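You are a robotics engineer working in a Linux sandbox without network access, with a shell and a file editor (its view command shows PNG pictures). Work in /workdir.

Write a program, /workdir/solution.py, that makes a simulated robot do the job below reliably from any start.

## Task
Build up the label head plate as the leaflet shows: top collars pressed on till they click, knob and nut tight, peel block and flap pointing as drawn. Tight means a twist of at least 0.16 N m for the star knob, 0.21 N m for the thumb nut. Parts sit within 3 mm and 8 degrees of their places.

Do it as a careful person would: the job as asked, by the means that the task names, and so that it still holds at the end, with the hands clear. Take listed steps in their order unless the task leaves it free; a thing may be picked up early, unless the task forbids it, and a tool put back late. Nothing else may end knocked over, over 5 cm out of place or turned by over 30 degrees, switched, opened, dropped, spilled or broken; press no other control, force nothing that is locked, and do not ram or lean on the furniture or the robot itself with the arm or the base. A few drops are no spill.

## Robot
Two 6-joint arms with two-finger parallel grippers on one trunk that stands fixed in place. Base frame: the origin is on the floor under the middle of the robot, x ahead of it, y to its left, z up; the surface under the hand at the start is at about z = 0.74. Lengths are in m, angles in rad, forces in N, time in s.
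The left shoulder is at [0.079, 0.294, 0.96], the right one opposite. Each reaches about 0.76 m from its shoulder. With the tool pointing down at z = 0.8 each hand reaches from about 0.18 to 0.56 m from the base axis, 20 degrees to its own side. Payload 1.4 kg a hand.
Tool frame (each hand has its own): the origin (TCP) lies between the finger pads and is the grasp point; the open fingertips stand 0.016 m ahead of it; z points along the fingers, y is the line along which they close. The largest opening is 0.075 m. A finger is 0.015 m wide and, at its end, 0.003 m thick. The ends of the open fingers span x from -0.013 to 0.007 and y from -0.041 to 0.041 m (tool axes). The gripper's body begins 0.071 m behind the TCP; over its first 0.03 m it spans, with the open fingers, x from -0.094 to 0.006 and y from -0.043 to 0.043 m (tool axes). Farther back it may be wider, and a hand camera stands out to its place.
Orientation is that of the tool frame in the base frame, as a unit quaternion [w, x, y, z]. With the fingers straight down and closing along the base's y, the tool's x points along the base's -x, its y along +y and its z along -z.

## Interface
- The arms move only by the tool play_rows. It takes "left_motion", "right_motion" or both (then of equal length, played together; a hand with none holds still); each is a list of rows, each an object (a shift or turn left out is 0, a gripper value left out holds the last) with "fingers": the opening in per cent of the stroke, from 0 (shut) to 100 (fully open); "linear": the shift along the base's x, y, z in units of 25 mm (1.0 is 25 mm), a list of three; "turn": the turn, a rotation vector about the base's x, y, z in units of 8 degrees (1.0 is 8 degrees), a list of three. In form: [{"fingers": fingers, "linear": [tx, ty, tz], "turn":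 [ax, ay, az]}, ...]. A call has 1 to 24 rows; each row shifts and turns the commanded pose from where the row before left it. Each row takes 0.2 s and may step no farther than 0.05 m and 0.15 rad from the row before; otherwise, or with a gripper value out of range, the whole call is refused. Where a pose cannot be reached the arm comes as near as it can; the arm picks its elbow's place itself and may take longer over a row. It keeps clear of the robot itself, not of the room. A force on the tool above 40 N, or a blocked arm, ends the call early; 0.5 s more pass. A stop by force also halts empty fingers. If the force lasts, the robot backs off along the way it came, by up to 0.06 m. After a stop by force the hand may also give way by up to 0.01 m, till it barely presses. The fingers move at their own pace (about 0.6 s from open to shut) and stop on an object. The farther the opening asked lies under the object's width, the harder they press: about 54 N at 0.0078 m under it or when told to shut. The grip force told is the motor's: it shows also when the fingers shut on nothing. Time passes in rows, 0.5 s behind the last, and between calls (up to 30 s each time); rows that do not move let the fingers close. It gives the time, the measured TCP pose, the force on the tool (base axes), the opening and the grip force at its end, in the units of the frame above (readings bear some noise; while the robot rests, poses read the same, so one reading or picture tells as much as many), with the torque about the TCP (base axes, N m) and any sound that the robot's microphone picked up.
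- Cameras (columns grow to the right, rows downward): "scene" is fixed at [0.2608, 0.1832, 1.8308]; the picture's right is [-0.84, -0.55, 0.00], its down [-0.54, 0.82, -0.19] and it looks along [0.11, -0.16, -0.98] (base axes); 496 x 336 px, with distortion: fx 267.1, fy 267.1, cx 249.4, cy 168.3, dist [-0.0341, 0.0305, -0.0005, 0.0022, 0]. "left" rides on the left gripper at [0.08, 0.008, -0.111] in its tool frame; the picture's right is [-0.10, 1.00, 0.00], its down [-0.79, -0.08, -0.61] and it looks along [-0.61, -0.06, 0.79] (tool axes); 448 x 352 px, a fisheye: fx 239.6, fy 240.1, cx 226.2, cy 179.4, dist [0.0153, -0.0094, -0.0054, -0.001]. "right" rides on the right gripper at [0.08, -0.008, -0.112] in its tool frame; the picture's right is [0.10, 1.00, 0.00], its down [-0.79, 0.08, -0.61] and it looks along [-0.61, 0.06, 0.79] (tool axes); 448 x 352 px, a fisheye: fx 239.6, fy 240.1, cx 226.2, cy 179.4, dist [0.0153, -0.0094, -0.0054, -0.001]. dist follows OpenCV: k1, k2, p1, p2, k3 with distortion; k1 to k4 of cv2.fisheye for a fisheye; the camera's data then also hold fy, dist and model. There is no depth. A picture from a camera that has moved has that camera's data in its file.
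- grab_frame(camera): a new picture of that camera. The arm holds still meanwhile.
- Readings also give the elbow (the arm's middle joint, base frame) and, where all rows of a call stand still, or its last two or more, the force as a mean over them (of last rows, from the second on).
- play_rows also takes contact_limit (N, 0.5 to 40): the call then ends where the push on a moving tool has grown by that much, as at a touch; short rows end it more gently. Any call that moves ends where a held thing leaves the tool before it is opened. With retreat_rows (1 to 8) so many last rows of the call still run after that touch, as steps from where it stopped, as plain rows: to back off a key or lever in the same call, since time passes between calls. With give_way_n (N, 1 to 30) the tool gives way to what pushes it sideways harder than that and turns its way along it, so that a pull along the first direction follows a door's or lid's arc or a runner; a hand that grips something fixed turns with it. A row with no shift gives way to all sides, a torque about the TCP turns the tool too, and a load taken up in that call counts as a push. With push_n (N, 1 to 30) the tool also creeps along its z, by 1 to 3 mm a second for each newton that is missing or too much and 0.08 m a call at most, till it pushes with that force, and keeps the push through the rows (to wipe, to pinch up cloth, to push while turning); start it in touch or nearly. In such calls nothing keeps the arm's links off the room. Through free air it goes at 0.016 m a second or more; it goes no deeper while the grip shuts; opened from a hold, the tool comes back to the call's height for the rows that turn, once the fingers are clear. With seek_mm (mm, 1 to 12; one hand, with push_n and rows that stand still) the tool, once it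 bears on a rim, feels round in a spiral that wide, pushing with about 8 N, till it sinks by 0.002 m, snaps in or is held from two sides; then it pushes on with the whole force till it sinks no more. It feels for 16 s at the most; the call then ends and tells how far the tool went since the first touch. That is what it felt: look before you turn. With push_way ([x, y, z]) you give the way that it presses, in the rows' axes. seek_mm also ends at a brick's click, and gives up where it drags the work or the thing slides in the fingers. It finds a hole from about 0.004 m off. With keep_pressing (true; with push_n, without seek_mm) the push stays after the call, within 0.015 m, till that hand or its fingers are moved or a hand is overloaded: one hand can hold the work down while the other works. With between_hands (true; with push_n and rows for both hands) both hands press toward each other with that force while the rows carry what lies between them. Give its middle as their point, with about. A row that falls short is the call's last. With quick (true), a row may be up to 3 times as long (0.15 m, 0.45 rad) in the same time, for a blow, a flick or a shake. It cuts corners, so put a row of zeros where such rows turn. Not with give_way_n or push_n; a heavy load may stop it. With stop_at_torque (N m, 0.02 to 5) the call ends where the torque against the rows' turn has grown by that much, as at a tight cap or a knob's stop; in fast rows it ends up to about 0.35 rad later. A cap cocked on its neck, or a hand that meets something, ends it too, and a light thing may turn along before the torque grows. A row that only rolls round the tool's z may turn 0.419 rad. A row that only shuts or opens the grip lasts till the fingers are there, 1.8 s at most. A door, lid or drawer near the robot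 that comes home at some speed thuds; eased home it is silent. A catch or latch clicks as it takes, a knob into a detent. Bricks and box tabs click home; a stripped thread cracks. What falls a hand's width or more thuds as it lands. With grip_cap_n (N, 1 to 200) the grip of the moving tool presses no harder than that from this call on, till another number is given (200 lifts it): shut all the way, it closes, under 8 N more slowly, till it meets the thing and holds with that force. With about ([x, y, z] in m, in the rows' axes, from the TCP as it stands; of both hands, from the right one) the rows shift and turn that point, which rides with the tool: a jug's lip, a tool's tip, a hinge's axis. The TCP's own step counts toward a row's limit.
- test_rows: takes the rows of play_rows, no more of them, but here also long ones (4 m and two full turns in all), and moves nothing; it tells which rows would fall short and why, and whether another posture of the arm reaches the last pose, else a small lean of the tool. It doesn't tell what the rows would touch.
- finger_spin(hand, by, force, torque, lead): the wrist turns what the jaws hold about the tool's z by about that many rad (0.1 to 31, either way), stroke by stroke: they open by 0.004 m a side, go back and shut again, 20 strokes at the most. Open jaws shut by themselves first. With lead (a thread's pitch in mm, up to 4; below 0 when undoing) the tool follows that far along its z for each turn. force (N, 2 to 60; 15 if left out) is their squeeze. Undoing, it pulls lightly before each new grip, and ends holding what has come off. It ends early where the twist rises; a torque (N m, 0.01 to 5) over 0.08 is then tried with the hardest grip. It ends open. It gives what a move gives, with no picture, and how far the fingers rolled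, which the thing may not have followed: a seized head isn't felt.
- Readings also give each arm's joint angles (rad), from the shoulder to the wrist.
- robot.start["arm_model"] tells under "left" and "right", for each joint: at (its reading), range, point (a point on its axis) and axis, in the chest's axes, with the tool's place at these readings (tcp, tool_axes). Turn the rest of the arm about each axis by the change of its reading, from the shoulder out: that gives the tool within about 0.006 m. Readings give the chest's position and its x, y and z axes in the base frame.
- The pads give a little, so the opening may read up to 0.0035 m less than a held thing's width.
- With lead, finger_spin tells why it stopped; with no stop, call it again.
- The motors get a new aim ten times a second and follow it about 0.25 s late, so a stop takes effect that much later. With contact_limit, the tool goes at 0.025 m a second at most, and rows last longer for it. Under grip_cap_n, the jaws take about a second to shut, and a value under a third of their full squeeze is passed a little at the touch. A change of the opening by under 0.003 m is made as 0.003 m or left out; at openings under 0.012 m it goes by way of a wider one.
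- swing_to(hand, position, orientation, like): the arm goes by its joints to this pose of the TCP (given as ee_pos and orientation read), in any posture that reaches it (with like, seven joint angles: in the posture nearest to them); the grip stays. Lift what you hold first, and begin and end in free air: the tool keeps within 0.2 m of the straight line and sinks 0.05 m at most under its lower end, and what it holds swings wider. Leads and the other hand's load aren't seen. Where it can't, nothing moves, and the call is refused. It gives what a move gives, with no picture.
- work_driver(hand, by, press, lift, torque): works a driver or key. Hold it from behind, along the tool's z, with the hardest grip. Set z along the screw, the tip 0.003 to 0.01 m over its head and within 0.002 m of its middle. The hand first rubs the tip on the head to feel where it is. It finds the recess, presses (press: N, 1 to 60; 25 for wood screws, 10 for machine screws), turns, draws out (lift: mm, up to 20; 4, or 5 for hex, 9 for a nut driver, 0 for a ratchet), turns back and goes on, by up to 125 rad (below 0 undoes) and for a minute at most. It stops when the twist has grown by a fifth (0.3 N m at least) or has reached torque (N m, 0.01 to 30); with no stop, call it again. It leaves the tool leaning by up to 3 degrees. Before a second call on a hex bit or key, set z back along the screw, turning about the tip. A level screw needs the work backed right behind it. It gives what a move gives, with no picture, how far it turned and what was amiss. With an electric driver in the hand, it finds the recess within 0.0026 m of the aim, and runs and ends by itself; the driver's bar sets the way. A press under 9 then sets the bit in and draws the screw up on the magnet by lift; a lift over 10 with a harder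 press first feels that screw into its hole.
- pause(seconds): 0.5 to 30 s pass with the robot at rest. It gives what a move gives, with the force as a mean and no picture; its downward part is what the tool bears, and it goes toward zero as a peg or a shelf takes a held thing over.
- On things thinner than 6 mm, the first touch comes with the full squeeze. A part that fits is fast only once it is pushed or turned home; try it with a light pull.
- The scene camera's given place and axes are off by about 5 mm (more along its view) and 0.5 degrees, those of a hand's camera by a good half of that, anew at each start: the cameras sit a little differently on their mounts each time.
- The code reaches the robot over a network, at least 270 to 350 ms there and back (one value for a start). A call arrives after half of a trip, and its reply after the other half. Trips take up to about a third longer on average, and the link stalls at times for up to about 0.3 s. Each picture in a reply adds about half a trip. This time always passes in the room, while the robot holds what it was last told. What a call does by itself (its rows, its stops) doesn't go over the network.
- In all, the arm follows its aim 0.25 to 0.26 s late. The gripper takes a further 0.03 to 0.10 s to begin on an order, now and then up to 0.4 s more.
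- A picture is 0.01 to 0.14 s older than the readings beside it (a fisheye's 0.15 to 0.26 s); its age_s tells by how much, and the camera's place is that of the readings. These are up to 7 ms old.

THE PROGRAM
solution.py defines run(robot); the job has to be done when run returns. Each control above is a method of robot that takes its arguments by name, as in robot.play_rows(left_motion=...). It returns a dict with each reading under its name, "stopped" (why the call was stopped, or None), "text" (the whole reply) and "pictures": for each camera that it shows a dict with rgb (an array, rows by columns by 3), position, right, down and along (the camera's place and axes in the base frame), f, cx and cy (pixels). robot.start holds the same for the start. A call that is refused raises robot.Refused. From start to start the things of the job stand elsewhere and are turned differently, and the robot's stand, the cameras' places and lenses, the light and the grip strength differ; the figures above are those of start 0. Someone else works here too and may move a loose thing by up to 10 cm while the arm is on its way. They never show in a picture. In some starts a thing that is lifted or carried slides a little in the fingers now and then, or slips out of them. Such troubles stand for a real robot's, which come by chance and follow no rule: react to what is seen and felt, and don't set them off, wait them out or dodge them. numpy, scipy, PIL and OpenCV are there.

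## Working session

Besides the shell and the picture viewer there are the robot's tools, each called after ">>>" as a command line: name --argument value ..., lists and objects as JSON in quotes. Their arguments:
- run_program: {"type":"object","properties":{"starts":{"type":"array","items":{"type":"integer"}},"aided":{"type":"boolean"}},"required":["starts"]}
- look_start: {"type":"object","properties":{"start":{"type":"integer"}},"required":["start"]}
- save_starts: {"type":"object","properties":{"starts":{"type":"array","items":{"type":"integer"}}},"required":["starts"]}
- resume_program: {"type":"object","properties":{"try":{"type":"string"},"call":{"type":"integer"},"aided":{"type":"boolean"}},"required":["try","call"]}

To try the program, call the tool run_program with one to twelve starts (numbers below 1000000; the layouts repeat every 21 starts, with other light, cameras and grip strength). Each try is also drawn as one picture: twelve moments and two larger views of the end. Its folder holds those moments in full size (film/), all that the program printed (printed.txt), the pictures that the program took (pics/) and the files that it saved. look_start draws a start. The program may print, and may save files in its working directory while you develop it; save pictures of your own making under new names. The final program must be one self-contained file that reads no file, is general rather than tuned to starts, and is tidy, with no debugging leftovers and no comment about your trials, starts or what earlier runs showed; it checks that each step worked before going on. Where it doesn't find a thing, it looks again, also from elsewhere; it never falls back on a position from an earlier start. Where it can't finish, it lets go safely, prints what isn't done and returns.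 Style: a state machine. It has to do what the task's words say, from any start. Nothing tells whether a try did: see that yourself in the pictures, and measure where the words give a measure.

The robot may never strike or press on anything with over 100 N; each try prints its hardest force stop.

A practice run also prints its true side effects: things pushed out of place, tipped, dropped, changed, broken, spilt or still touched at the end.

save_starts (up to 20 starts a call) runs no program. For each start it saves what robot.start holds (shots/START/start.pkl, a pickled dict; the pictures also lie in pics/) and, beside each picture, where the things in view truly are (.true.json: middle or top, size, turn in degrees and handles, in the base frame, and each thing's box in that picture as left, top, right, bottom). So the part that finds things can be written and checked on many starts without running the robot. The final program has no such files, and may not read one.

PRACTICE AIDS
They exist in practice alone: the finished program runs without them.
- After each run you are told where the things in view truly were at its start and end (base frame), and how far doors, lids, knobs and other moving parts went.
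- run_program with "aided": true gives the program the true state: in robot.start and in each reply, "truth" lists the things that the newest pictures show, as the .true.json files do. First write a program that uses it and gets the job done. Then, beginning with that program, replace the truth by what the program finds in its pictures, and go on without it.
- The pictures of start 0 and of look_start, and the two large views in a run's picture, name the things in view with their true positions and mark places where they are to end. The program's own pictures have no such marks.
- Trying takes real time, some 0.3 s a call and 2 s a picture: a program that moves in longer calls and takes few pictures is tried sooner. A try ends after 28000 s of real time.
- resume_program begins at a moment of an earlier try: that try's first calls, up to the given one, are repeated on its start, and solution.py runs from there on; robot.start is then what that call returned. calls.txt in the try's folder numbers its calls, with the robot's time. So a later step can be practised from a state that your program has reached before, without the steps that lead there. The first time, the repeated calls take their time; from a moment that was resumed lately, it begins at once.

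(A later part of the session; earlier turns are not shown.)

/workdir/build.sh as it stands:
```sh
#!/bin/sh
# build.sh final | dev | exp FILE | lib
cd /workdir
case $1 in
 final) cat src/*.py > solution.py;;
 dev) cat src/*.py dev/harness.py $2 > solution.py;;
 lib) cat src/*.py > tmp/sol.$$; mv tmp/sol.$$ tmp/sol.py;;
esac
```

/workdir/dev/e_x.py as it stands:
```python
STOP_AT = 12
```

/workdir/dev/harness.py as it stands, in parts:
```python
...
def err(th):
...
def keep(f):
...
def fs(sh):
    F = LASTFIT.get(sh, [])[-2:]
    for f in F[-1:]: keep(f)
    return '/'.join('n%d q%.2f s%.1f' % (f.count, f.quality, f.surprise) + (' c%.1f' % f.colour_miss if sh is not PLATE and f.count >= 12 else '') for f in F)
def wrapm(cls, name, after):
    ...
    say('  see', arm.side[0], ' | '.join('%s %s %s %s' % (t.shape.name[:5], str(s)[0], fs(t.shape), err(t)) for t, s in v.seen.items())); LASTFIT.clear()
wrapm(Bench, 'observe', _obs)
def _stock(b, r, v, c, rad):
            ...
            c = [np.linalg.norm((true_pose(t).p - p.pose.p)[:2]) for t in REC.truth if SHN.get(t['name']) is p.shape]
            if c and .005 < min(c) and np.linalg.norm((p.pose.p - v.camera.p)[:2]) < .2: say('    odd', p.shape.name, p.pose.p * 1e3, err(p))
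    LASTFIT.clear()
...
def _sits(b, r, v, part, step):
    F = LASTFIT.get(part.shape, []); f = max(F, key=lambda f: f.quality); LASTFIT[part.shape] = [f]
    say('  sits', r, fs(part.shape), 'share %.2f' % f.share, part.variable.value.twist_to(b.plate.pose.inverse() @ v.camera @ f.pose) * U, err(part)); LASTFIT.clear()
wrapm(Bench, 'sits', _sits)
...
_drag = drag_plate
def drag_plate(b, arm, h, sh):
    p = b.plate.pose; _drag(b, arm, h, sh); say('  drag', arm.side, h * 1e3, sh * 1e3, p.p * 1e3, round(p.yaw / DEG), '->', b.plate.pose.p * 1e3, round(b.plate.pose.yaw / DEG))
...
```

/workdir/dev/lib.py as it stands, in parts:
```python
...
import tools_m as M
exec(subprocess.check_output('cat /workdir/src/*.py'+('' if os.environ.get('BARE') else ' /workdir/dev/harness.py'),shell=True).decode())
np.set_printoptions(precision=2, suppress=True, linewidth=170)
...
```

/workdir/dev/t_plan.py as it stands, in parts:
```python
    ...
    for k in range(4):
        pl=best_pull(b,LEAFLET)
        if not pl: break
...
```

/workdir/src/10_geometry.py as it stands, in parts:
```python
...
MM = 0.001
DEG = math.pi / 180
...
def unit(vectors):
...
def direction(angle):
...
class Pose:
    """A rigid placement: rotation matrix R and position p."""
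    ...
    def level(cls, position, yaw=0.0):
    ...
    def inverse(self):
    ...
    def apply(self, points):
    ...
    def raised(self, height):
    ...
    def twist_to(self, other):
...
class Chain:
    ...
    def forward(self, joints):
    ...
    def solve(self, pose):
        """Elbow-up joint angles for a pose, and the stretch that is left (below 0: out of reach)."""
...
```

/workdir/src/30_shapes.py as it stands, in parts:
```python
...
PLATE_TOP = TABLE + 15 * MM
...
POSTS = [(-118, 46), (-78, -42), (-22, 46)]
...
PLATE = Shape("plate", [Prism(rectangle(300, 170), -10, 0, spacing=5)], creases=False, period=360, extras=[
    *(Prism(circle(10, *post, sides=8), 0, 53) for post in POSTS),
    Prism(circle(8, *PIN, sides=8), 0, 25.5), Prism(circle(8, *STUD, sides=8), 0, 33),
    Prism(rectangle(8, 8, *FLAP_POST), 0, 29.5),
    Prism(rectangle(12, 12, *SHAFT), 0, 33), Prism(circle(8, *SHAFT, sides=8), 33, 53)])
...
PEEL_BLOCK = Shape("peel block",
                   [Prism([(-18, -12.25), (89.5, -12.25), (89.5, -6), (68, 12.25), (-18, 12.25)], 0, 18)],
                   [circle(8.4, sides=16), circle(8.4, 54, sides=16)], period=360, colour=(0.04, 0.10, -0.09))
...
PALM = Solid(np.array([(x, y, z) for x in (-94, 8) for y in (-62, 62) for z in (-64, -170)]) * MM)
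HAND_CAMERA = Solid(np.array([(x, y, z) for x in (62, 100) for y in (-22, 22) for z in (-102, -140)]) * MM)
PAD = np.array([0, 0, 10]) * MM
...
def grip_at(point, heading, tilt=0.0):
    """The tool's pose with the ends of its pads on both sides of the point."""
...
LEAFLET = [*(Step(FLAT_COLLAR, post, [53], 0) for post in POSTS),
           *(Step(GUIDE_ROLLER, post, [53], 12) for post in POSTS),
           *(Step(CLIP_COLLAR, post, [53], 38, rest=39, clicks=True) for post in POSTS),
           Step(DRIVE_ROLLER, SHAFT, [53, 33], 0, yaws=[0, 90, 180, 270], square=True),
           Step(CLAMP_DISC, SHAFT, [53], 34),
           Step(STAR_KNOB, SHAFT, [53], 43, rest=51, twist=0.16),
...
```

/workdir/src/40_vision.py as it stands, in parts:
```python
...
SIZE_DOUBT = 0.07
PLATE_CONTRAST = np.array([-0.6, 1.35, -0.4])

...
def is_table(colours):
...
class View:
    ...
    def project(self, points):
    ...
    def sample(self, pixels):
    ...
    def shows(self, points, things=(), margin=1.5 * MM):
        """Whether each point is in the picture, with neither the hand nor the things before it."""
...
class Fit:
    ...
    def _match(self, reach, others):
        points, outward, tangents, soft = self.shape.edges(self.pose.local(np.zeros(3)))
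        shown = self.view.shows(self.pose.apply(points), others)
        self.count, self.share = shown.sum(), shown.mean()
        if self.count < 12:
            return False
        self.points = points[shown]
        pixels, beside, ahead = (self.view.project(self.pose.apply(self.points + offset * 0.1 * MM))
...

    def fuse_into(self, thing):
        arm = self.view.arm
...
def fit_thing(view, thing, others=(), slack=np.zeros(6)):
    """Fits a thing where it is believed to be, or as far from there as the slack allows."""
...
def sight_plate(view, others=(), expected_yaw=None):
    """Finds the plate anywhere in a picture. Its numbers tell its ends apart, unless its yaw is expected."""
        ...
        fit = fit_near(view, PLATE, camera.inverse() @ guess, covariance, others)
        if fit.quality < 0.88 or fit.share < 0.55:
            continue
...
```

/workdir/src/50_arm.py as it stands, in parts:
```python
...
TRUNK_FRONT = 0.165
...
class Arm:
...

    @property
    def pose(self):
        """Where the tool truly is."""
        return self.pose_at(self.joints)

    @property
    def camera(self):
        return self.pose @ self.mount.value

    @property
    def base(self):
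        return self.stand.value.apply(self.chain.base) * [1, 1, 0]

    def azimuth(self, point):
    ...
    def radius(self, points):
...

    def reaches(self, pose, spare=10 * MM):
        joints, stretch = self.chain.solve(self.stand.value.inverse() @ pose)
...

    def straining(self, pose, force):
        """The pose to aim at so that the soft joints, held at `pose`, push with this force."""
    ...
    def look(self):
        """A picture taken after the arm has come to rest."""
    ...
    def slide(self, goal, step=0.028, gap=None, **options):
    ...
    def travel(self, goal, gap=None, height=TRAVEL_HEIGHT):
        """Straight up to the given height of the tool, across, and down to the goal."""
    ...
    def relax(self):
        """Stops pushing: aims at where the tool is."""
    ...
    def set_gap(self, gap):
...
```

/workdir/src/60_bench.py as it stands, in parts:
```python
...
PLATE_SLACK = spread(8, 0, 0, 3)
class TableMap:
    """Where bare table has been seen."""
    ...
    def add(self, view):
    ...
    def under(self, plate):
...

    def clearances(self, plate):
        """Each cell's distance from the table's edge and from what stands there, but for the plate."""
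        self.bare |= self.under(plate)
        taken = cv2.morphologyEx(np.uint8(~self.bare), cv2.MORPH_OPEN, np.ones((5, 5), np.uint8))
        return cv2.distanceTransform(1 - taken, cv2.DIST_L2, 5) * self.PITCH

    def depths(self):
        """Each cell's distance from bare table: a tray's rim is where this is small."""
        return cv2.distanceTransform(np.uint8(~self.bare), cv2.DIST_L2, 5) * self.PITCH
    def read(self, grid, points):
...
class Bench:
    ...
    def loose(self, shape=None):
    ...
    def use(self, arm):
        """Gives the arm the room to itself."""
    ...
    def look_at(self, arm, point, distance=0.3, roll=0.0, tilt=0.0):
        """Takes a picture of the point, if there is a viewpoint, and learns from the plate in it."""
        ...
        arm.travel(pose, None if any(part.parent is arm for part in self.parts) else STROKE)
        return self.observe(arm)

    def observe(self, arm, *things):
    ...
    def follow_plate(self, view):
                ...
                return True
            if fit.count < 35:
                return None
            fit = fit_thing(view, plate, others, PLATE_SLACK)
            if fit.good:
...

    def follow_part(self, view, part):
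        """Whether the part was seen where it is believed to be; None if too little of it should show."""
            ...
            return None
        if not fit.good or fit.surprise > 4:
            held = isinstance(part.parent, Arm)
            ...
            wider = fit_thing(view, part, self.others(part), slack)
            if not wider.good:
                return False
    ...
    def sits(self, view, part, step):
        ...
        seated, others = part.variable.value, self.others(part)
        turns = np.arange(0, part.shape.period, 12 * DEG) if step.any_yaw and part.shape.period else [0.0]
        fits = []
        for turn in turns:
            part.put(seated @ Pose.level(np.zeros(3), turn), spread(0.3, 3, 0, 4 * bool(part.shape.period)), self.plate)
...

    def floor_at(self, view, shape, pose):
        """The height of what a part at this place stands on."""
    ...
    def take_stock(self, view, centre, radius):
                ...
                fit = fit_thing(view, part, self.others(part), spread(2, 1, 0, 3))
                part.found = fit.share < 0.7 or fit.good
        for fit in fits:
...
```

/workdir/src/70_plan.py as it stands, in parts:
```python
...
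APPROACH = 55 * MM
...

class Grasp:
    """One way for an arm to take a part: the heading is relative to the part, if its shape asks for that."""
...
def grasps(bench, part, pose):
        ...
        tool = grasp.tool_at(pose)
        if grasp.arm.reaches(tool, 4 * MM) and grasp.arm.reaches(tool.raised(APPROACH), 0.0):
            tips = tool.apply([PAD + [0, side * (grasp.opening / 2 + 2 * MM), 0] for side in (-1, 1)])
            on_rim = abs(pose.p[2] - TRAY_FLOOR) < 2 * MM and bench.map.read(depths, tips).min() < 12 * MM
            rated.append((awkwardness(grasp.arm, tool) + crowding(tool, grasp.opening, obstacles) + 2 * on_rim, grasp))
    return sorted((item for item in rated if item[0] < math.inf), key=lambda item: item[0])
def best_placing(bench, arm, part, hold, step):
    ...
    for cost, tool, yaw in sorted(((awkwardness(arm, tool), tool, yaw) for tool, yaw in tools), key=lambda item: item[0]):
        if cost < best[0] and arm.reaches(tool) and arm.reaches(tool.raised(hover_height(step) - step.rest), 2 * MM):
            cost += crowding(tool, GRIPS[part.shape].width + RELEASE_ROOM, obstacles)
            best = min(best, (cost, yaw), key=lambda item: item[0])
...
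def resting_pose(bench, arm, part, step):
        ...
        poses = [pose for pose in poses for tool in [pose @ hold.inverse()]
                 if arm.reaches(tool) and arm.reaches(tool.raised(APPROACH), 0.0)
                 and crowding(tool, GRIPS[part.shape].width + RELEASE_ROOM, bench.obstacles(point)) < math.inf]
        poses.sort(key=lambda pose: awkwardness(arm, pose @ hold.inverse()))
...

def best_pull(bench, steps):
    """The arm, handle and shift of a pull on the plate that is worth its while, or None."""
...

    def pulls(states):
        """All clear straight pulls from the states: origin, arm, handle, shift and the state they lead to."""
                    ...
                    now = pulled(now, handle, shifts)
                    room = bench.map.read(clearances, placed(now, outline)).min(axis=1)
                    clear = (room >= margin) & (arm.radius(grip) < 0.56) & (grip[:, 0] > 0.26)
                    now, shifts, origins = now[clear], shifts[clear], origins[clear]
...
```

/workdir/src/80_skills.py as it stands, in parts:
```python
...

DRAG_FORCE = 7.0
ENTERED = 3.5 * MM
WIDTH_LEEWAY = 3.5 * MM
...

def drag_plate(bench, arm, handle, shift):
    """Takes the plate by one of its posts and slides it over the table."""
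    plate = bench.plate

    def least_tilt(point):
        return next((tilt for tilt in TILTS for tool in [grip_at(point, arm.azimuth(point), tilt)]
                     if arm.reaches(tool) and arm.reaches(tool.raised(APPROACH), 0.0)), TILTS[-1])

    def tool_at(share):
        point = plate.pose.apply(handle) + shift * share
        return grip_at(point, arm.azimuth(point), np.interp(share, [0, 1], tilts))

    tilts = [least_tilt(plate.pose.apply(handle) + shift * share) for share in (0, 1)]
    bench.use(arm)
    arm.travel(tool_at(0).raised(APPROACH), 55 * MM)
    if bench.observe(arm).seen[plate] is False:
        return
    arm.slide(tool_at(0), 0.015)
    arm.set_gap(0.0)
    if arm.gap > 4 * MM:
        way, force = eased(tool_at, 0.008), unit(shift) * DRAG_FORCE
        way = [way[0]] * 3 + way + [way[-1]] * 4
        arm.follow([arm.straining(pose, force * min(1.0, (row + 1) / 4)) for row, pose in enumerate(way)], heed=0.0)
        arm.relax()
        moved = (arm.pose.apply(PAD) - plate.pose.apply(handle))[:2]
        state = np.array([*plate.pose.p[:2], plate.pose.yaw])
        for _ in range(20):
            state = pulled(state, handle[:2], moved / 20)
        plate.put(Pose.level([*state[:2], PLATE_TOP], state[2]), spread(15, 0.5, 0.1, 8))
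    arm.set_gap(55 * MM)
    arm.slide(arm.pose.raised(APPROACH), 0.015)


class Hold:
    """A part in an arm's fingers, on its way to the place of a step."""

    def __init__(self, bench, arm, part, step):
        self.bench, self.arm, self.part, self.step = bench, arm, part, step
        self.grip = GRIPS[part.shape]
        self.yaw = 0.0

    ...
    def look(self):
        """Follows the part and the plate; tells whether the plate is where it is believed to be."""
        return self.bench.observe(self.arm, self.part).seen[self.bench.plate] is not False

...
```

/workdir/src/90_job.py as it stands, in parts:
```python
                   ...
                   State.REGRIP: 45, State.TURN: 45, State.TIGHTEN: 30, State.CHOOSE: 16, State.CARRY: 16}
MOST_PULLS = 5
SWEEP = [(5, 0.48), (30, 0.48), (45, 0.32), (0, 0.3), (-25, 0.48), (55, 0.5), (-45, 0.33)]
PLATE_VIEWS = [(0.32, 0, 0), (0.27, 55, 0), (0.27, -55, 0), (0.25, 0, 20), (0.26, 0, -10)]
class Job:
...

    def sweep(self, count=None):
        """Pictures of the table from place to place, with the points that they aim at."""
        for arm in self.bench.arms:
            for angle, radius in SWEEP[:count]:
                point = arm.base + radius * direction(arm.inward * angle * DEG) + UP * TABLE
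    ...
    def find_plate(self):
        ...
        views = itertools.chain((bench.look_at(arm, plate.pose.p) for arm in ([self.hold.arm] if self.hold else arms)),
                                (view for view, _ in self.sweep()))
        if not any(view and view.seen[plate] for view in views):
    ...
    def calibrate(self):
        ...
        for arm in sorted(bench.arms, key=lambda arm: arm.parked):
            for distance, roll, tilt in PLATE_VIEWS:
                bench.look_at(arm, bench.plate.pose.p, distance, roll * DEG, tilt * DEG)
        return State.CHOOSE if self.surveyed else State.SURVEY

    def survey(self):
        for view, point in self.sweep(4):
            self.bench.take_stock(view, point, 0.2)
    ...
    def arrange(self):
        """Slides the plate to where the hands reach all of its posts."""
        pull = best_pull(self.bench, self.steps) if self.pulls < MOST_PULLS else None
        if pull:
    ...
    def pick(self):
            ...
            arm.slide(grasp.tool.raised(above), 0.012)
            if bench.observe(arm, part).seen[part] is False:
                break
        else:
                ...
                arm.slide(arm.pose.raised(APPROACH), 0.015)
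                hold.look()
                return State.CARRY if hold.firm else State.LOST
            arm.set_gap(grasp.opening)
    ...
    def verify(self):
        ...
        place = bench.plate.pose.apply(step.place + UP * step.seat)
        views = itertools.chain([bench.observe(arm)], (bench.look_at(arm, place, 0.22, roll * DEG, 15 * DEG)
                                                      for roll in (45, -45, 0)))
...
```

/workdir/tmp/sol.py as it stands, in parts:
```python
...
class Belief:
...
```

```bash
cd /workdir; cat > tools_e.py <<'EOF'
def sub(f,a,b,n=1):
    f='/workdir/'+f; s=open(f).read(); assert a in s,(f,a); open(f,'w').write(s.replace(a,b,n))
def between(f,a,b,new):
    """replace from the start of a up to (not including) b"""
    f='/workdir/'+f; s=open(f).read(); i=s.index(a); j=len(s) if b is None else s.index(b,i+len(a)); open(f,'w').write(s[:i]+new+s[j:])
EOF
python - <<'EOF'
from tools_e import *
between('src/50_arm.py','    def reaches(','    def straining','''    def spare(self, pose):
        """How much farther the arm could stretch at this pose; below 0 if it cannot take it."""
        joints, stretch = self.chain.solve(self.stand.value.inverse() @ pose)
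        joints -= self.offsets.value
        if stretch < 0 or self.chain.room(joints) < 3 * DEG:
            return -1.0
        reading = self.chain.forward(joints)
        clear = (reading.apply(PALM.corners)[:, 0].min() > TRUNK_FRONT
                 and reading.apply(HAND_CAMERA.corners)[:, 0].min() > TRUNK_FRONT - 40 * MM)
        return min(stretch, self.chain.solve(reading)[1]) if clear else -1.0

    def reaches(self, pose):
        return self.spare(pose) > 10 * MM

''')
between('src/60_bench.py','    def clearances(','    def depths','''    def clearances(self, plate):
        """Each cell's signed distance from the table's edge and from what stands there, but for the plate."""
        self.bare |= self.under(plate)
        taken = cv2.morphologyEx(np.uint8(~self.bare), cv2.MORPH_OPEN, np.ones((5, 5), np.uint8))
        outside, inside = (cv2.distanceTransform(cells, cv2.DIST_L2, 5) for cells in (1 - taken, taken))
        return (outside - inside) * self.PITCH

''')
between('src/60_bench.py','        return self.observe(arm)\n','    def follow_part','''        return self.observe(arm, self.plate)

    def observe(self, arm, *things):
        """Takes a picture and follows the given things in it. The plate is only sought if it is among them."""
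        view = arm.look()
        view.seen = {self.plate: self.follow_plate(view, self.plate in things)}
        view.seen.update({thing: self.follow_part(view, thing) for thing in things if thing is not self.plate})
        return view

    def follow_plate(self, view, seek):
        """Whether the plate was seen; None if too little of it should show to tell."""
        plate, arm, others = self.plate, view.arm, self.others(self.plate)
        if plate.found and arm.calibrated:
            fit = fit_thing(view, plate, others)
            if fit.count < 35:
                return None
            if fit.good and fit.surprise < 4.5:
                fit.fuse_into(plate)
                return True
            if not seek:
                return False
            fit = fit_thing(view, plate, others, PLATE_SLACK)
            if fit.good and fit.count > 55:
                plate.loosen(PLATE_SLACK)
                fit.fuse_into(plate)
                return True
        fit = sight_plate(view, [], plate.pose.yaw if plate.found else None)
        if not fit:
            return False
        if arm.calibrated or not plate.found:
            seen = view.camera @ fit.pose
            plate.put(Pose.level([*seen.p[:2], PLATE_TOP], seen.yaw), spread(50, 0.5, 0.1, 20))
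        fit.fuse_into(plate)
        arm.calibrated = True
        return True

''')
sub('src/60_bench.py','if not fit.good or fit.surprise > 4:','if not fit.plausible or fit.surprise > 4:')
sub('src/60_bench.py','if not wider.good:','if not wider.plausible:')
sub('src/60_bench.py','fit.share < 0.7 or fit.good','fit.share < 0.7 or fit.plausible')
between('src/60_bench.py','        fits = []\n        for turn','    def floor_at','''        def fit_turned(turn):
            part.put(seated @ Pose.level(np.zeros(3), turn), spread(0.3, 4, 0, 4 * bool(part.shape.period)), self.plate)
            return fit_thing(view, part, others)

        fit = fit_turned(max(turns, key=lambda turn: fit_turned(turn).quality))
        shown = fit.plausible and fit.share > 0.4
        if shown:
            fit.fuse_into(part)
        miss = seated.twist_to(part.variable.value)
        part.put(Pose.level(seated.p, part.variable.value.yaw), np.zeros(6), self.plate)
        return shown and abs(miss[2]) < 3 * MM and (step.any_yaw or abs(miss[5]) < 8 * DEG)

''')
sub('src/60_bench.py','''else [0.0]
        def fit''','''else [0.0]

        def fit''')
between('src/40_vision.py','    @property\n    def good','    def fuse_into','''    @property
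    def good(self):
        if self.shape is PLATE:
            return self.quality > 0.86
        return self.quality > 0.5 and self.colour_miss < 1

    @property
    def plausible(self):
        """Good enough for a part that is known to be near: shade or glare may have changed its colour."""
        return self.quality > 0.5 and self.colour_miss < 1.8

''')
sub('src/40_vision.py','''        shown = self.view.shows(self.pose.apply(points), others)
        self.count''','''        shown = self.view.shows(self.pose.apply(points), others)
        if self.shape is PLATE and reach < 3:
            beyond = self.pose.apply(points + 7 * MM * outward)
            shown &= is_table(self.view.sample(self.view.project(beyond[:, None] + PATCH)).mean(axis=1))
        self.count''')
sub('src/40_vision.py','''PLATE_CONTRAST = ''','''PATCH = np.array([[0, 0, 0], [2, 0, 0], [-2, 0, 0], [0, 2, 0], [0, -2, 0]]) * MM
PLATE_CONTRAST = ''')
sub('src/60_bench.py','''            if fit.count < 35:
                return None
            if fit.good and fit.surprise < 4.5:''','''            if fit.expected < 35:
                return None
            if fit.good and fit.surprise < 4.5:''')
sub('src/40_vision.py','''        if self.shape is PLATE and reach < 3:
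''','''        self.expected = shown.sum()
        if self.shape is PLATE and reach < 3:
''')
sub('src/40_vision.py','''return self.quality > 0.86''','''return self.quality > 0.86 and self.count > max(30, 0.5 * self.expected)''')
sub('src/40_vision.py','''if fit.quality < 0.88 or fit.share < 0.55:''','''if fit.quality < 0.88 or fit.share < 0.55 or fit.count < 0.7 * fit.expected:''')

# planner
sub('src/70_plan.py','''class Grasp:''','''def overreach(arm, low, high):
    """The cost of working with a nearly straight arm, whose force readings and aim are poor."""
    spare = min(arm.spare(low), arm.spare(high))
    return math.inf if spare < 0 else max(0.0, 2 - spare / (16 * MM)) ** 2


class Grasp:''')
sub('src/70_plan.py','''        if grasp.arm.reaches(tool, 4 * MM) and grasp.arm.reaches(tool.raised(APPROACH), 0.0):
''','''        cost = overreach(grasp.arm, tool, tool.raised(APPROACH)) / 2
        if cost < math.inf:
''')
sub('src/70_plan.py','''            rated.append((awkwardness(grasp.arm, tool) + crowding(tool, grasp.opening, obstacles) + 2 * on_rim, grasp))''',
'''            cost += awkwardness(grasp.arm, tool) + crowding(tool, grasp.opening, obstacles) + 2 * on_rim
            rated.append((cost, grasp))''')
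sub('src/70_plan.py','''        if cost < best[0] and arm.reaches(tool) and arm.reaches(tool.raised(hover_height(step) - step.rest), 2 * MM):
''','''        if cost < best[0]:
            cost += 1.5 * overreach(arm, tool, tool.raised(hover_height(step) - step.rest))
        if cost < best[0]:
''')
sub('src/70_plan.py','''if arm.reaches(tool) and arm.reaches(tool.raised(APPROACH), 0.0)
''','''if overreach(arm, tool, tool.raised(APPROACH)) < 2
''')
between('src/70_plan.py','def best_pull','    def pulls','''def plate_state(bench):
    return np.array([*bench.plate.pose.p[:2], bench.plate.pose.yaw])


class Leeway:
    """Tells which states of the plate keep a margin from everything else, or come no nearer than now."""

    OUTLINE = np.r_[PLATE.prisms[0].rim[::5], PLATE.prisms[0].top]

    def __init__(self, bench, margin):
        self.map, self.grid = bench.map, bench.map.clearances(bench.plate.pose)
        for part in bench.loose():
            away = np.linalg.norm((self.map.points - part.pose.p)[:, :2], axis=1) - part.shape.radius
            self.grid = np.minimum(self.grid, away.reshape(TableMap.CELLS))
        self.margins = np.minimum(margin, self.room(plate_state(bench)) - 4 * MM)

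    def room(self, states):
        return self.map.read(self.grid, placed(states, self.OUTLINE))

    def allows(self, states):
        return (self.room(states) >= self.margins).all(axis=-1)


def best_pull(bench, steps):
    """The arm, handle and shift of a pull on the plate that is worth its while, or None."""
    start, leeway = plate_state(bench)[None], Leeway(bench, 24 * MM)
    handles = HANDLES if any(step.shape is PEEL_BLOCK for step in steps) else HANDLES[:len(POSTS)]

''')
sub('src/70_plan.py','''                    room = bench.map.read(clearances, placed(now, outline)).min(axis=1)
                    clear = (room >= margin) & (''','''                    clear = leeway.allows(now) & (''')
between('src/80_skills.py','def drag_plate','class Hold','''def drag_plate(bench, arm, handle, shift):
    """Takes the plate by a post and slides it, stretch by stretch, for as long as its way looks clear."""
    plate, leeway = bench.plate, Leeway(bench, 8 * MM)

    def least_tilt(point):
        return next((tilt for tilt in TILTS for tool in [grip_at(point, arm.azimuth(point), tilt)]
                     if overreach(arm, tool, tool.raised(APPROACH)) < 1), TILTS[-1])

    def tool_at(share):
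        point = origin + shift * share
        return grip_at(point, arm.azimuth(point), np.interp(share, [0, 1], tilts))

    def state_with_post_at(point):
        state, step = plate_state(bench), (point - plate.pose.apply(handle))[:2] / 10
        for _ in range(10):
            state = pulled(state, handle[:2], step)
        return state

    origin = plate.pose.apply(handle)
    tilts = [least_tilt(origin), least_tilt(origin + shift)]
    bench.use(arm)
    arm.travel(tool_at(0).raised(APPROACH), POST_OPENING)
    if not bench.observe(arm, plate).seen[plate] or np.linalg.norm(plate.pose.apply(handle) - origin) > 10 * MM:
        return
    origin = plate.pose.apply(handle)
    arm.slide(tool_at(0), 0.015)
    arm.set_gap(0.0)
    force = unit(shift) * DRAG_FORCE
    for share in [*np.linspace(0, 1, 1 + math.ceil(np.linalg.norm(shift) / 0.05))[1:], 1, 1]:
        goal = origin + shift * share
        if arm.gap < 4 * MM or not leeway.allows(state_with_post_at(goal)):
            break
        arm.slide(arm.straining(tool_at(share), force), 0.012, heed=0.0)
        state = state_with_post_at(arm.pose.apply(PAD))
        plate.put(Pose.level([*state[:2], PLATE_TOP], state[2]), spread(5, 0.5, 0.1, 4))
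        bench.observe(arm, plate)
        miss = (goal - arm.pose.apply(PAD)) * [1, 1, 0]
        force += miss * DRAG_GAIN
        if (share == 1 and miss @ unit(shift) < 6 * MM) or np.linalg.norm(force) > 2.5 * DRAG_FORCE:
            break
    arm.relax()
    arm.set_gap(POST_OPENING)
    arm.slide(arm.pose.raised(APPROACH), 0.015)
    plate.loosen(spread(4, 0, 0, 2))


''')
sub('src/80_skills.py','DRAG_FORCE = 7.0\n','DRAG_FORCE, DRAG_GAIN = 8.0, 0.13 / MM\nPOST_OPENING = 55 * MM\n')
sub('src/80_skills.py','self.bench.observe(self.arm, self.part).seen','self.bench.observe(self.arm, self.bench.plate, self.part).seen')
J='src/90_job.py'
sub(J,'def sweep(self, count=None):','def sweep(self):'); sub(J,'SWEEP[:count]','SWEEP'); sub(J,'self.sweep(4)','self.sweep()')
sub(J,'SWEEP = [(5, 0.48), (30, 0.48), (45, 0.32), (0, 0.3), (-25, 0.48), (55, 0.5), (-45, 0.33)]','SWEEP = [(30, 0.48), (55, 0.5), (45, 0.3), (0, 0.27), (5, 0.48), (-25, 0.48), (-45, 0.33)]')
sub(J,'''            for distance, roll, tilt in PLATE_VIEWS:
                bench.look_at(arm, bench.plate.pose.p, distance, roll * DEG, tilt * DEG)
''','''            views = [bench.look_at(arm, bench.plate.pose.p, distance, roll * DEG, tilt * DEG)
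                     for distance, roll, tilt in PLATE_VIEWS]
            for view in views:
                if view and view.seen[bench.plate]:
                    bench.map.add(view)
''')
sub(J,'''                hold.look()
                return State.CARRY''','''                bench.observe(arm, part)
                return State.CARRY''')
sub(J,'''        hold.look()
        arm.slide(hold.tool_for(pose)''','''        self.bench.observe(arm, part)
        arm.slide(hold.tool_for(pose)''')
sub(J,'''        bench.observe(arm)
        part.put(held''','''        bench.observe(arm, bench.plate)
        part.put(held''')
sub(J,'[bench.observe(arm)]','[bench.observe(arm, bench.plate)]')
sub('dev/harness.py',"F = LASTFIT.get(part.shape, []); f = max(F, key=lambda f: f.quality); LASTFIT[part.shape] = [f]","f = LASTFIT[part.shape][-1]; LASTFIT[part.shape] = [f]")
sub('dev/harness.py',"""            if c and .005 < min(c) and""","""            if c and .03 < min(c) and""")
sub('dev/harness.py',"""    F = LASTFIT.get(sh, [])[-2:]
    for f in F[-1:]: keep(f)""","""    F = LASTFIT.get(sh, [])[:2]
    for f in F[-1:]: keep(f)""")
sub('dev/harness.py',"'n%d q%.2f s%.1f' % (f.count, f.quality","'n%d%s q%.2f s%.1f' % (f.count, '(%d)' % f.expected if f.expected > f.count + 3 else '', f.quality")
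sub('dev/harness.py',"""'share %.2f' % f.share, part.variable.value.twist_to(b.plate.pose.inverse() @ v.camera @ f.pose) * U, err(part))""","""'share %.2f' % f.share, 'z%.1f' % (FUSED[0] * 1e3 - step.seat * 1e3), err(part))""")
sub('dev/harness.py',"wrapm(Bench, 'observe', _obs)","wrapm(Bench, 'observe', _obs); FUSED = [0]\nwrapm(Fit, 'fuse_into', lambda f, r, th: FUSED.__setitem__(0, th.variable.value.p[2]))")
EOF
sed -i 's/^exec(open(.dev\/lib.py.).read())/import os; os.environ["BARE"]="1"\n&/' dev/t_plan.py; (python dev/t_plan.py a 0 1 2 3 4 5 6 7 8 9 > tmp/pa.txt 2>&1 &  python dev/t_plan.py b 10 11 12 13 14 15 16 17 18 19 > tmp/pb.txt 2>&1; wait); cat tmp/pa.txt tmp/pb.txt
```

```text
0 62.8 r 0.18-> 2.0 | l0 l0 l0 l0 l0 l8 l8 l16 l22 r0 r0 r0 r16 r28 r38 0+2 s
1 95.0 l 0.03-> 69.4 l 0.03-> 86.7 l 0.03-> 62.1 r 0.03-> 34.2 | l16 l0 l22 l16 l0 l22 l16 l0 l22 r22 r22 r22 r16 r8 r8 0+6 s
2 12.7 r 0.21-> 1.8 | l0 l0 l16 l0 l0 l16 l16 l16 l16 r0 r0 r0 r0 r16 r16 0+2 s
3 11.7 r 0.06-> 7.3 | l0 l16 l8 l8 l16 l22 l22 l28 l33 r0 r0 r0 r0 r0 r0 0+2 s
4 7.2 r 0.03-> 5.4 | r8 r8 r22 r8 r22 r33 r22 r28 r38 r0 r0 r0 r0 r8 r0 0+4 s
5 55.0 | l22 l8 l33 l22 l8 l33 l22 l8 l33 r22 r22 r22 r0 r16 r16 0+6 s
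6 69.3 l 0.18-> 3.8 | l0 l0 l0 l8 l8 l16 l22 l28 l28 r0 r0 r0 r0 r28 r33 0+1 s
7 25.0 r 0.18-> 24.4 r 0.27-> 3.1 | l0 l0 l16 l8 l8 l16 l22 l22 l22 r0 r0 r0 r0 r16 r0 0+2 s
8 120.7 r 0.03-> 94.0 r 0.03-> 104.9 r 0.06-> 59.1 r 0.03-> 77.0 | l38 r38 l22 l38 relay:guide l22 l38 relay:clip- l28 r22 r22 r22 r38 r33 relay:flap 0+7 s
9 174.7 r 0.06-> 120.6 r 0.21-> 12.5 r 0.06-> 2.6 | l0 l0 l0 l8 l8 l16 l22 l22 l28 r0 r0 r0 r0 r22 r8 0+2 s
10 26.2 r 0.03-> 8.8 r 0.09-> 1.8 | l0 l0 r16 l0 l8 l16 l8 l16 l22 r0 r0 r0 r0 r8 r0 0+3 s
11 18.9 r 0.12-> 20.0 r 0.30-> 3.1 | l0 l0 l0 l8 l8 l16 l22 l28 l28 r0 r0 r0 r0 r28 r16 0+2 s
12 9.4 r 0.03-> 4.4 | r0 r8 r16 l0 r16 l22 l0 l22 l22 r0 r0 r0 r0 r0 r0 0+4 s
13 233.9 r 0.15-> 71.9 r 0.18-> 11.3 r 0.06-> 1.6 | l0 l0 l0 l0 l0 l16 l8 l16 l22 r0 r0 r8 r0 r33 r16 0+2 s
14 19.0 r 0.15-> 6.0 | r0 r22 r33 r8 r22 r38 r16 r28 r38 r0 r0 r0 r0 r16 r0 0+2 s
15 12.8 r 0.03-> 12.9 r 0.21-> 2.6 | l0 l8 r16 l0 l8 l22 l8 l22 l33 r0 r0 r0 r0 r0 r0 0+2 s
16 23.1 r 0.15-> 5.1 | l0 l0 l0 l0 l0 l0 l16 l16 l16 r8 r0 r0 r0 r0 r0 0+2 s
17 33.8 r 0.03-> 35.6 r 0.18-> 4.4 | l0 l8 l8 l0 l8 l8 l8 l16 l22 r0 r0 r0 r0 r28 r16 0+3 s
18 18.1 r 0.15-> 13.1 r 0.12-> 2.3 | l0 l0 l16 l0 l0 l22 l8 l8 l22 r0 r0 r0 r0 r22 r22 0+3 s
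19 12.4 r 0.06-> 7.3 | r8 r22 r33 r8 r22 r33 r8 r22 r38 r0 r0 r8 r0 r33 relay:flap 0+6 s
```

```bash
cd /workdir; python - <<'EOF'
from tools_e import *
between('src/70_plan.py','class Leeway:',None,'''class Leeway:
    """The room that the plate has on the table."""

    OUTLINE = np.r_[PLATE.prisms[0].rim[::5], PLATE.prisms[0].top]

    def __init__(self, bench):
        self.map, self.grid = bench.map, bench.map.clearances(bench.plate.pose)
        for part in bench.loose():
            away = np.linalg.norm((self.map.points - part.pose.p)[:, :2], axis=1) - part.shape.radius
            self.grid = np.minimum(self.grid, away.reshape(TableMap.CELLS))
        self.at_first = self.map.read(self.grid, placed(plate_state(bench), self.OUTLINE))

    def room(self, states):
        """The least clearance in each state; a point that is tight from the first only counts if it gets tighter."""
        room = self.map.read(self.grid, placed(states, self.OUTLINE))
        return np.where(room < self.at_first - 4 * MM, room, np.inf).min(axis=-1)


def best_pull(bench, steps):
    """The arm, handle and shift of a pull on the plate that is worth its while, or None."""
    start, leeway = plate_state(bench)[None], Leeway(bench)
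    handles = HANDLES if any(step.shape is PEEL_BLOCK for step in steps) else HANDLES[:len(POSTS)]
    ways = np.array([direction(angle)[:2] for angle in np.arange(0, 360, 15) * DEG]) * 0.015

    def pulls(states):
        """All clear straight pulls from the states: origin, arm, handle, shift, effort and the new state."""
        for (side, arm), (number, handle) in itertools.product(enumerate(bench.arms), enumerate(handles[:, :2])):
            now, shifts = np.repeat(states, len(ways), axis=0), np.tile(ways, (len(states), 1))
            origins, room = np.repeat(np.arange(len(states)), len(ways)), np.full(len(now), 30 * MM)
            for count in range(1, 25):
                grip = placed(now, handle[None])[:, 0]
                now = pulled(now, handle, shifts)
                room = np.minimum(room, leeway.room(now))
                clear = (room > 7 * MM) & (arm.radius(grip) < 0.56) & (grip[:, 0] > 0.26)
                now, shifts, origins, room = now[clear], shifts[clear], origins[clear], room[clear]
                if count % 2 == 0:
                    effort = 1 + 0.03 * count + (30 * MM - room) / (15 * MM)
                    yield np.c_[origins, np.full((len(now), 2), [side, number]), shifts * count, effort, now]

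    first = np.vstack(list(pulls(start)))
    if not len(first):
        return None
    costs = first[:, 5] + toil(bench, steps, first[:, 6:])
    first, costs = first[np.argsort(first[:, 5])], costs[np.argsort(first[:, 5])]
    _, distinct = np.unique(np.round(first[:, 6:] / [0.025, 0.025, 0.15]), axis=0, return_index=True)
    second = np.vstack(list(pulls(first[distinct, 6:])))
    origins = distinct[second[:, 0].astype(int)]
    np.minimum.at(costs, origins, first[origins, 5] + 0.5 + second[:, 5] + toil(bench, steps, second[:, 6:]))
    if costs.min() > toil(bench, steps, start)[0] - 0.5:
        return None
    _, side, number, *shift = first[costs.argmin(), :5]
    return bench.arms[int(side)], handles[int(number)], np.array([*shift, 0.0])
''')
sub('src/80_skills.py','Leeway(bench, 8 * MM)','Leeway(bench)')
sub('src/80_skills.py','not leeway.allows(state_with_post_at(goal))','leeway.room(state_with_post_at(goal)) < 0')
EOF
(python dev/t_plan.py a 0 1 2 3 4 5 6 7 8 9 > tmp/pa.txt 2>&1 &  python dev/t_plan.py b 10 11 12 13 14 15 16 17 18 19 > tmp/pb.txt 2>&1; wait); cat tmp/pa.txt tmp/pb.txt
```

```text
0 62.8 l 0.18-> 2.0 | l0 l0 l0 l0 l0 l8 l8 l16 l22 r0 r0 r0 r16 r28 r38 1+2 s
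1 95.0 r 0.21-> 0.0 | l0 l0 l0 l0 l0 l0 l0 l0 l0 r0 r0 r0 r0 r8 r8 0+2 s
2 12.7 r 0.21-> 1.8 | l0 l0 l16 l0 l0 l16 l16 l16 l16 r0 r0 r0 r0 r16 r16 1+2 s
3 11.7 r 0.12-> 4.7 | l0 l0 l8 l8 l16 l22 l22 l28 l33 r0 r0 r0 r0 r0 r0 0+2 s
4 7.2 r 0.03-> 5.4 | r8 r8 r22 r8 r22 r33 r22 r28 r38 r0 r0 r0 r0 r8 r0 0+5 s
5 55.0 l 0.18-> 0.1 | l0 l0 l0 l0 l0 l0 l8 l8 l16 r0 r0 r0 r0 r16 r16 0+2 s
6 69.3 l 0.18-> 3.8 | l0 l0 l0 l8 l8 l16 l22 l28 l28 r0 r0 r0 r0 r28 r33 1+1 s
7 25.0 r 0.18-> 24.4 r 0.27-> 3.1 | l0 l0 l16 l8 l8 l16 l22 l22 l22 r0 r0 r0 r0 r16 r0 1+2 s
8 120.7 r 0.24-> 24.4 l 0.03-> 38.1 l 0.06-> 8.1 | l16 l16 l0 l16 l22 l8 l22 l22 l28 r0 r0 r0 r0 r16 r8 1+4 s
9 174.7 r 0.27-> 15.9 l 0.15-> 2.4 | l0 l0 l0 l8 l8 l16 l22 l22 l28 r0 r0 r0 r0 r22 r8 1+2 s
10 26.2 r 0.03-> 8.8 l 0.09-> 1.8 | l0 l0 r16 l0 l8 l16 l8 l16 l22 r0 r0 r0 r0 r8 r0 1+3 s
11 18.9 r 0.12-> 20.0 r 0.30-> 3.1 | l0 l0 l0 l8 l8 l16 l22 l28 l28 r0 r0 r0 r0 r28 r16 1+2 s
12 9.4 r 0.06-> 3.0 | l0 r0 l16 l0 l16 l16 l0 l16 l22 r0 r0 r0 r0 r0 r0 0+3 s
13 233.9 r 0.30-> 16.7 r 0.12-> 7.1 r 0.06-> 1.5 | l0 l0 l0 l0 l0 l16 l8 l16 l22 r0 r0 r8 r0 r33 r16 1+2 s
14 19.0 r 0.09-> 6.9 r 0.24-> 2.3 | l0 l0 r0 l0 l0 r8 l0 l0 r16 r0 r0 r0 r0 r16 r16 1+3 s
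15 12.8 r 0.06-> 27.5 r 0.21-> 2.3 | l0 l8 r16 l0 l8 l22 l8 l22 l33 r0 r0 r0 r0 r0 r0 0+2 s
16 23.1 l 0.15-> 53.2 r 0.15-> 0.9 | l0 l0 l8 l0 l0 l8 l16 l16 l16 r0 r0 r0 r0 r0 r0 1+2 s
17 33.8 r 0.15-> 18.6 r 0.03-> 4.4 | l0 l8 l8 l0 l8 l16 l8 l16 l22 r0 r0 r0 r0 r28 r16 0+3 s
18 18.1 r 0.15-> 16.1 r 0.18-> 1.7 | l0 l0 l16 l0 l0 l16 l8 l8 l16 r0 r0 r0 r0 r22 r22 1+2 s
19 12.4 r 0.06-> 7.3 | r8 r22 r33 r8 r22 r33 r8 r22 r38 r0 r0 r8 r0 r33 relay:flap 0+5 s
```

View /workdir/tmp/a.png

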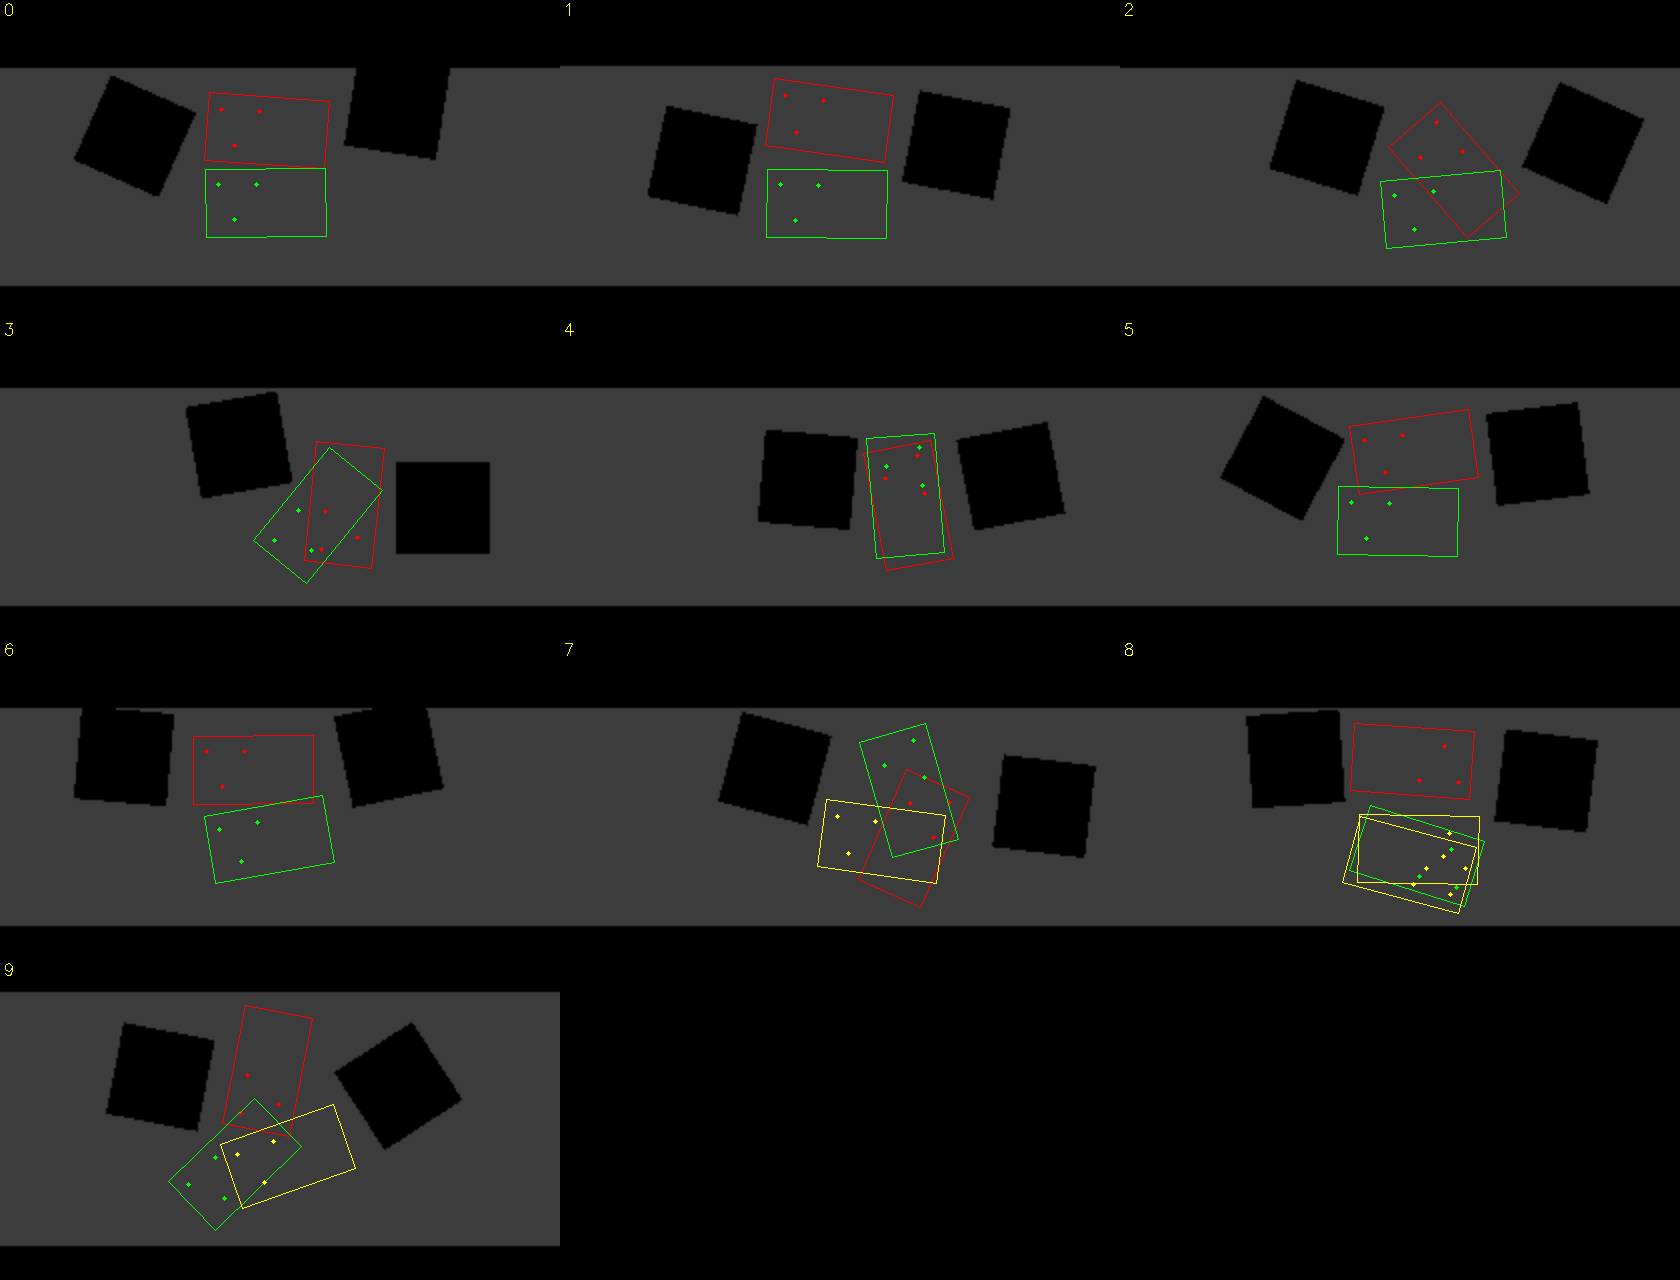

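```bash
cd /workdir; python - <<'EOF'
from tools_e import *
sub('src/70_plan.py','def best_pull(bench, steps):\n    """The arm, handle and shift of a pull on the plate that is worth its while, or None."""',
'def best_pull(bench, steps, last):\n    """The arm, handle and shift of a pull that is worth its while, alone or with one more after it; or None."""')
sub('src/70_plan.py','''    np.minimum.at(costs,''','''    if not last:
        np.minimum.at(costs,''')
sub('src/90_job.py','best_pull(self.bench, self.steps) if self.pulls < MOST_PULLS else None','self.pulls < MOST_PULLS and best_pull(self.bench, self.steps, self.pulls >= MOST_PULLS - 2)')
sub('src/90_job.py','MOST_PULLS = 5','MOST_PULLS = 7')
sub('dev/t_plan.py','best_pull(b,LEAFLET)','best_pull(b,LEAFLET,False)')
EOF
echo "STOP_AT = 0" > dev/e_x.py; ./build.sh dev dev/e_x.py; python -c "import solution"
```

```text
(no output)
```

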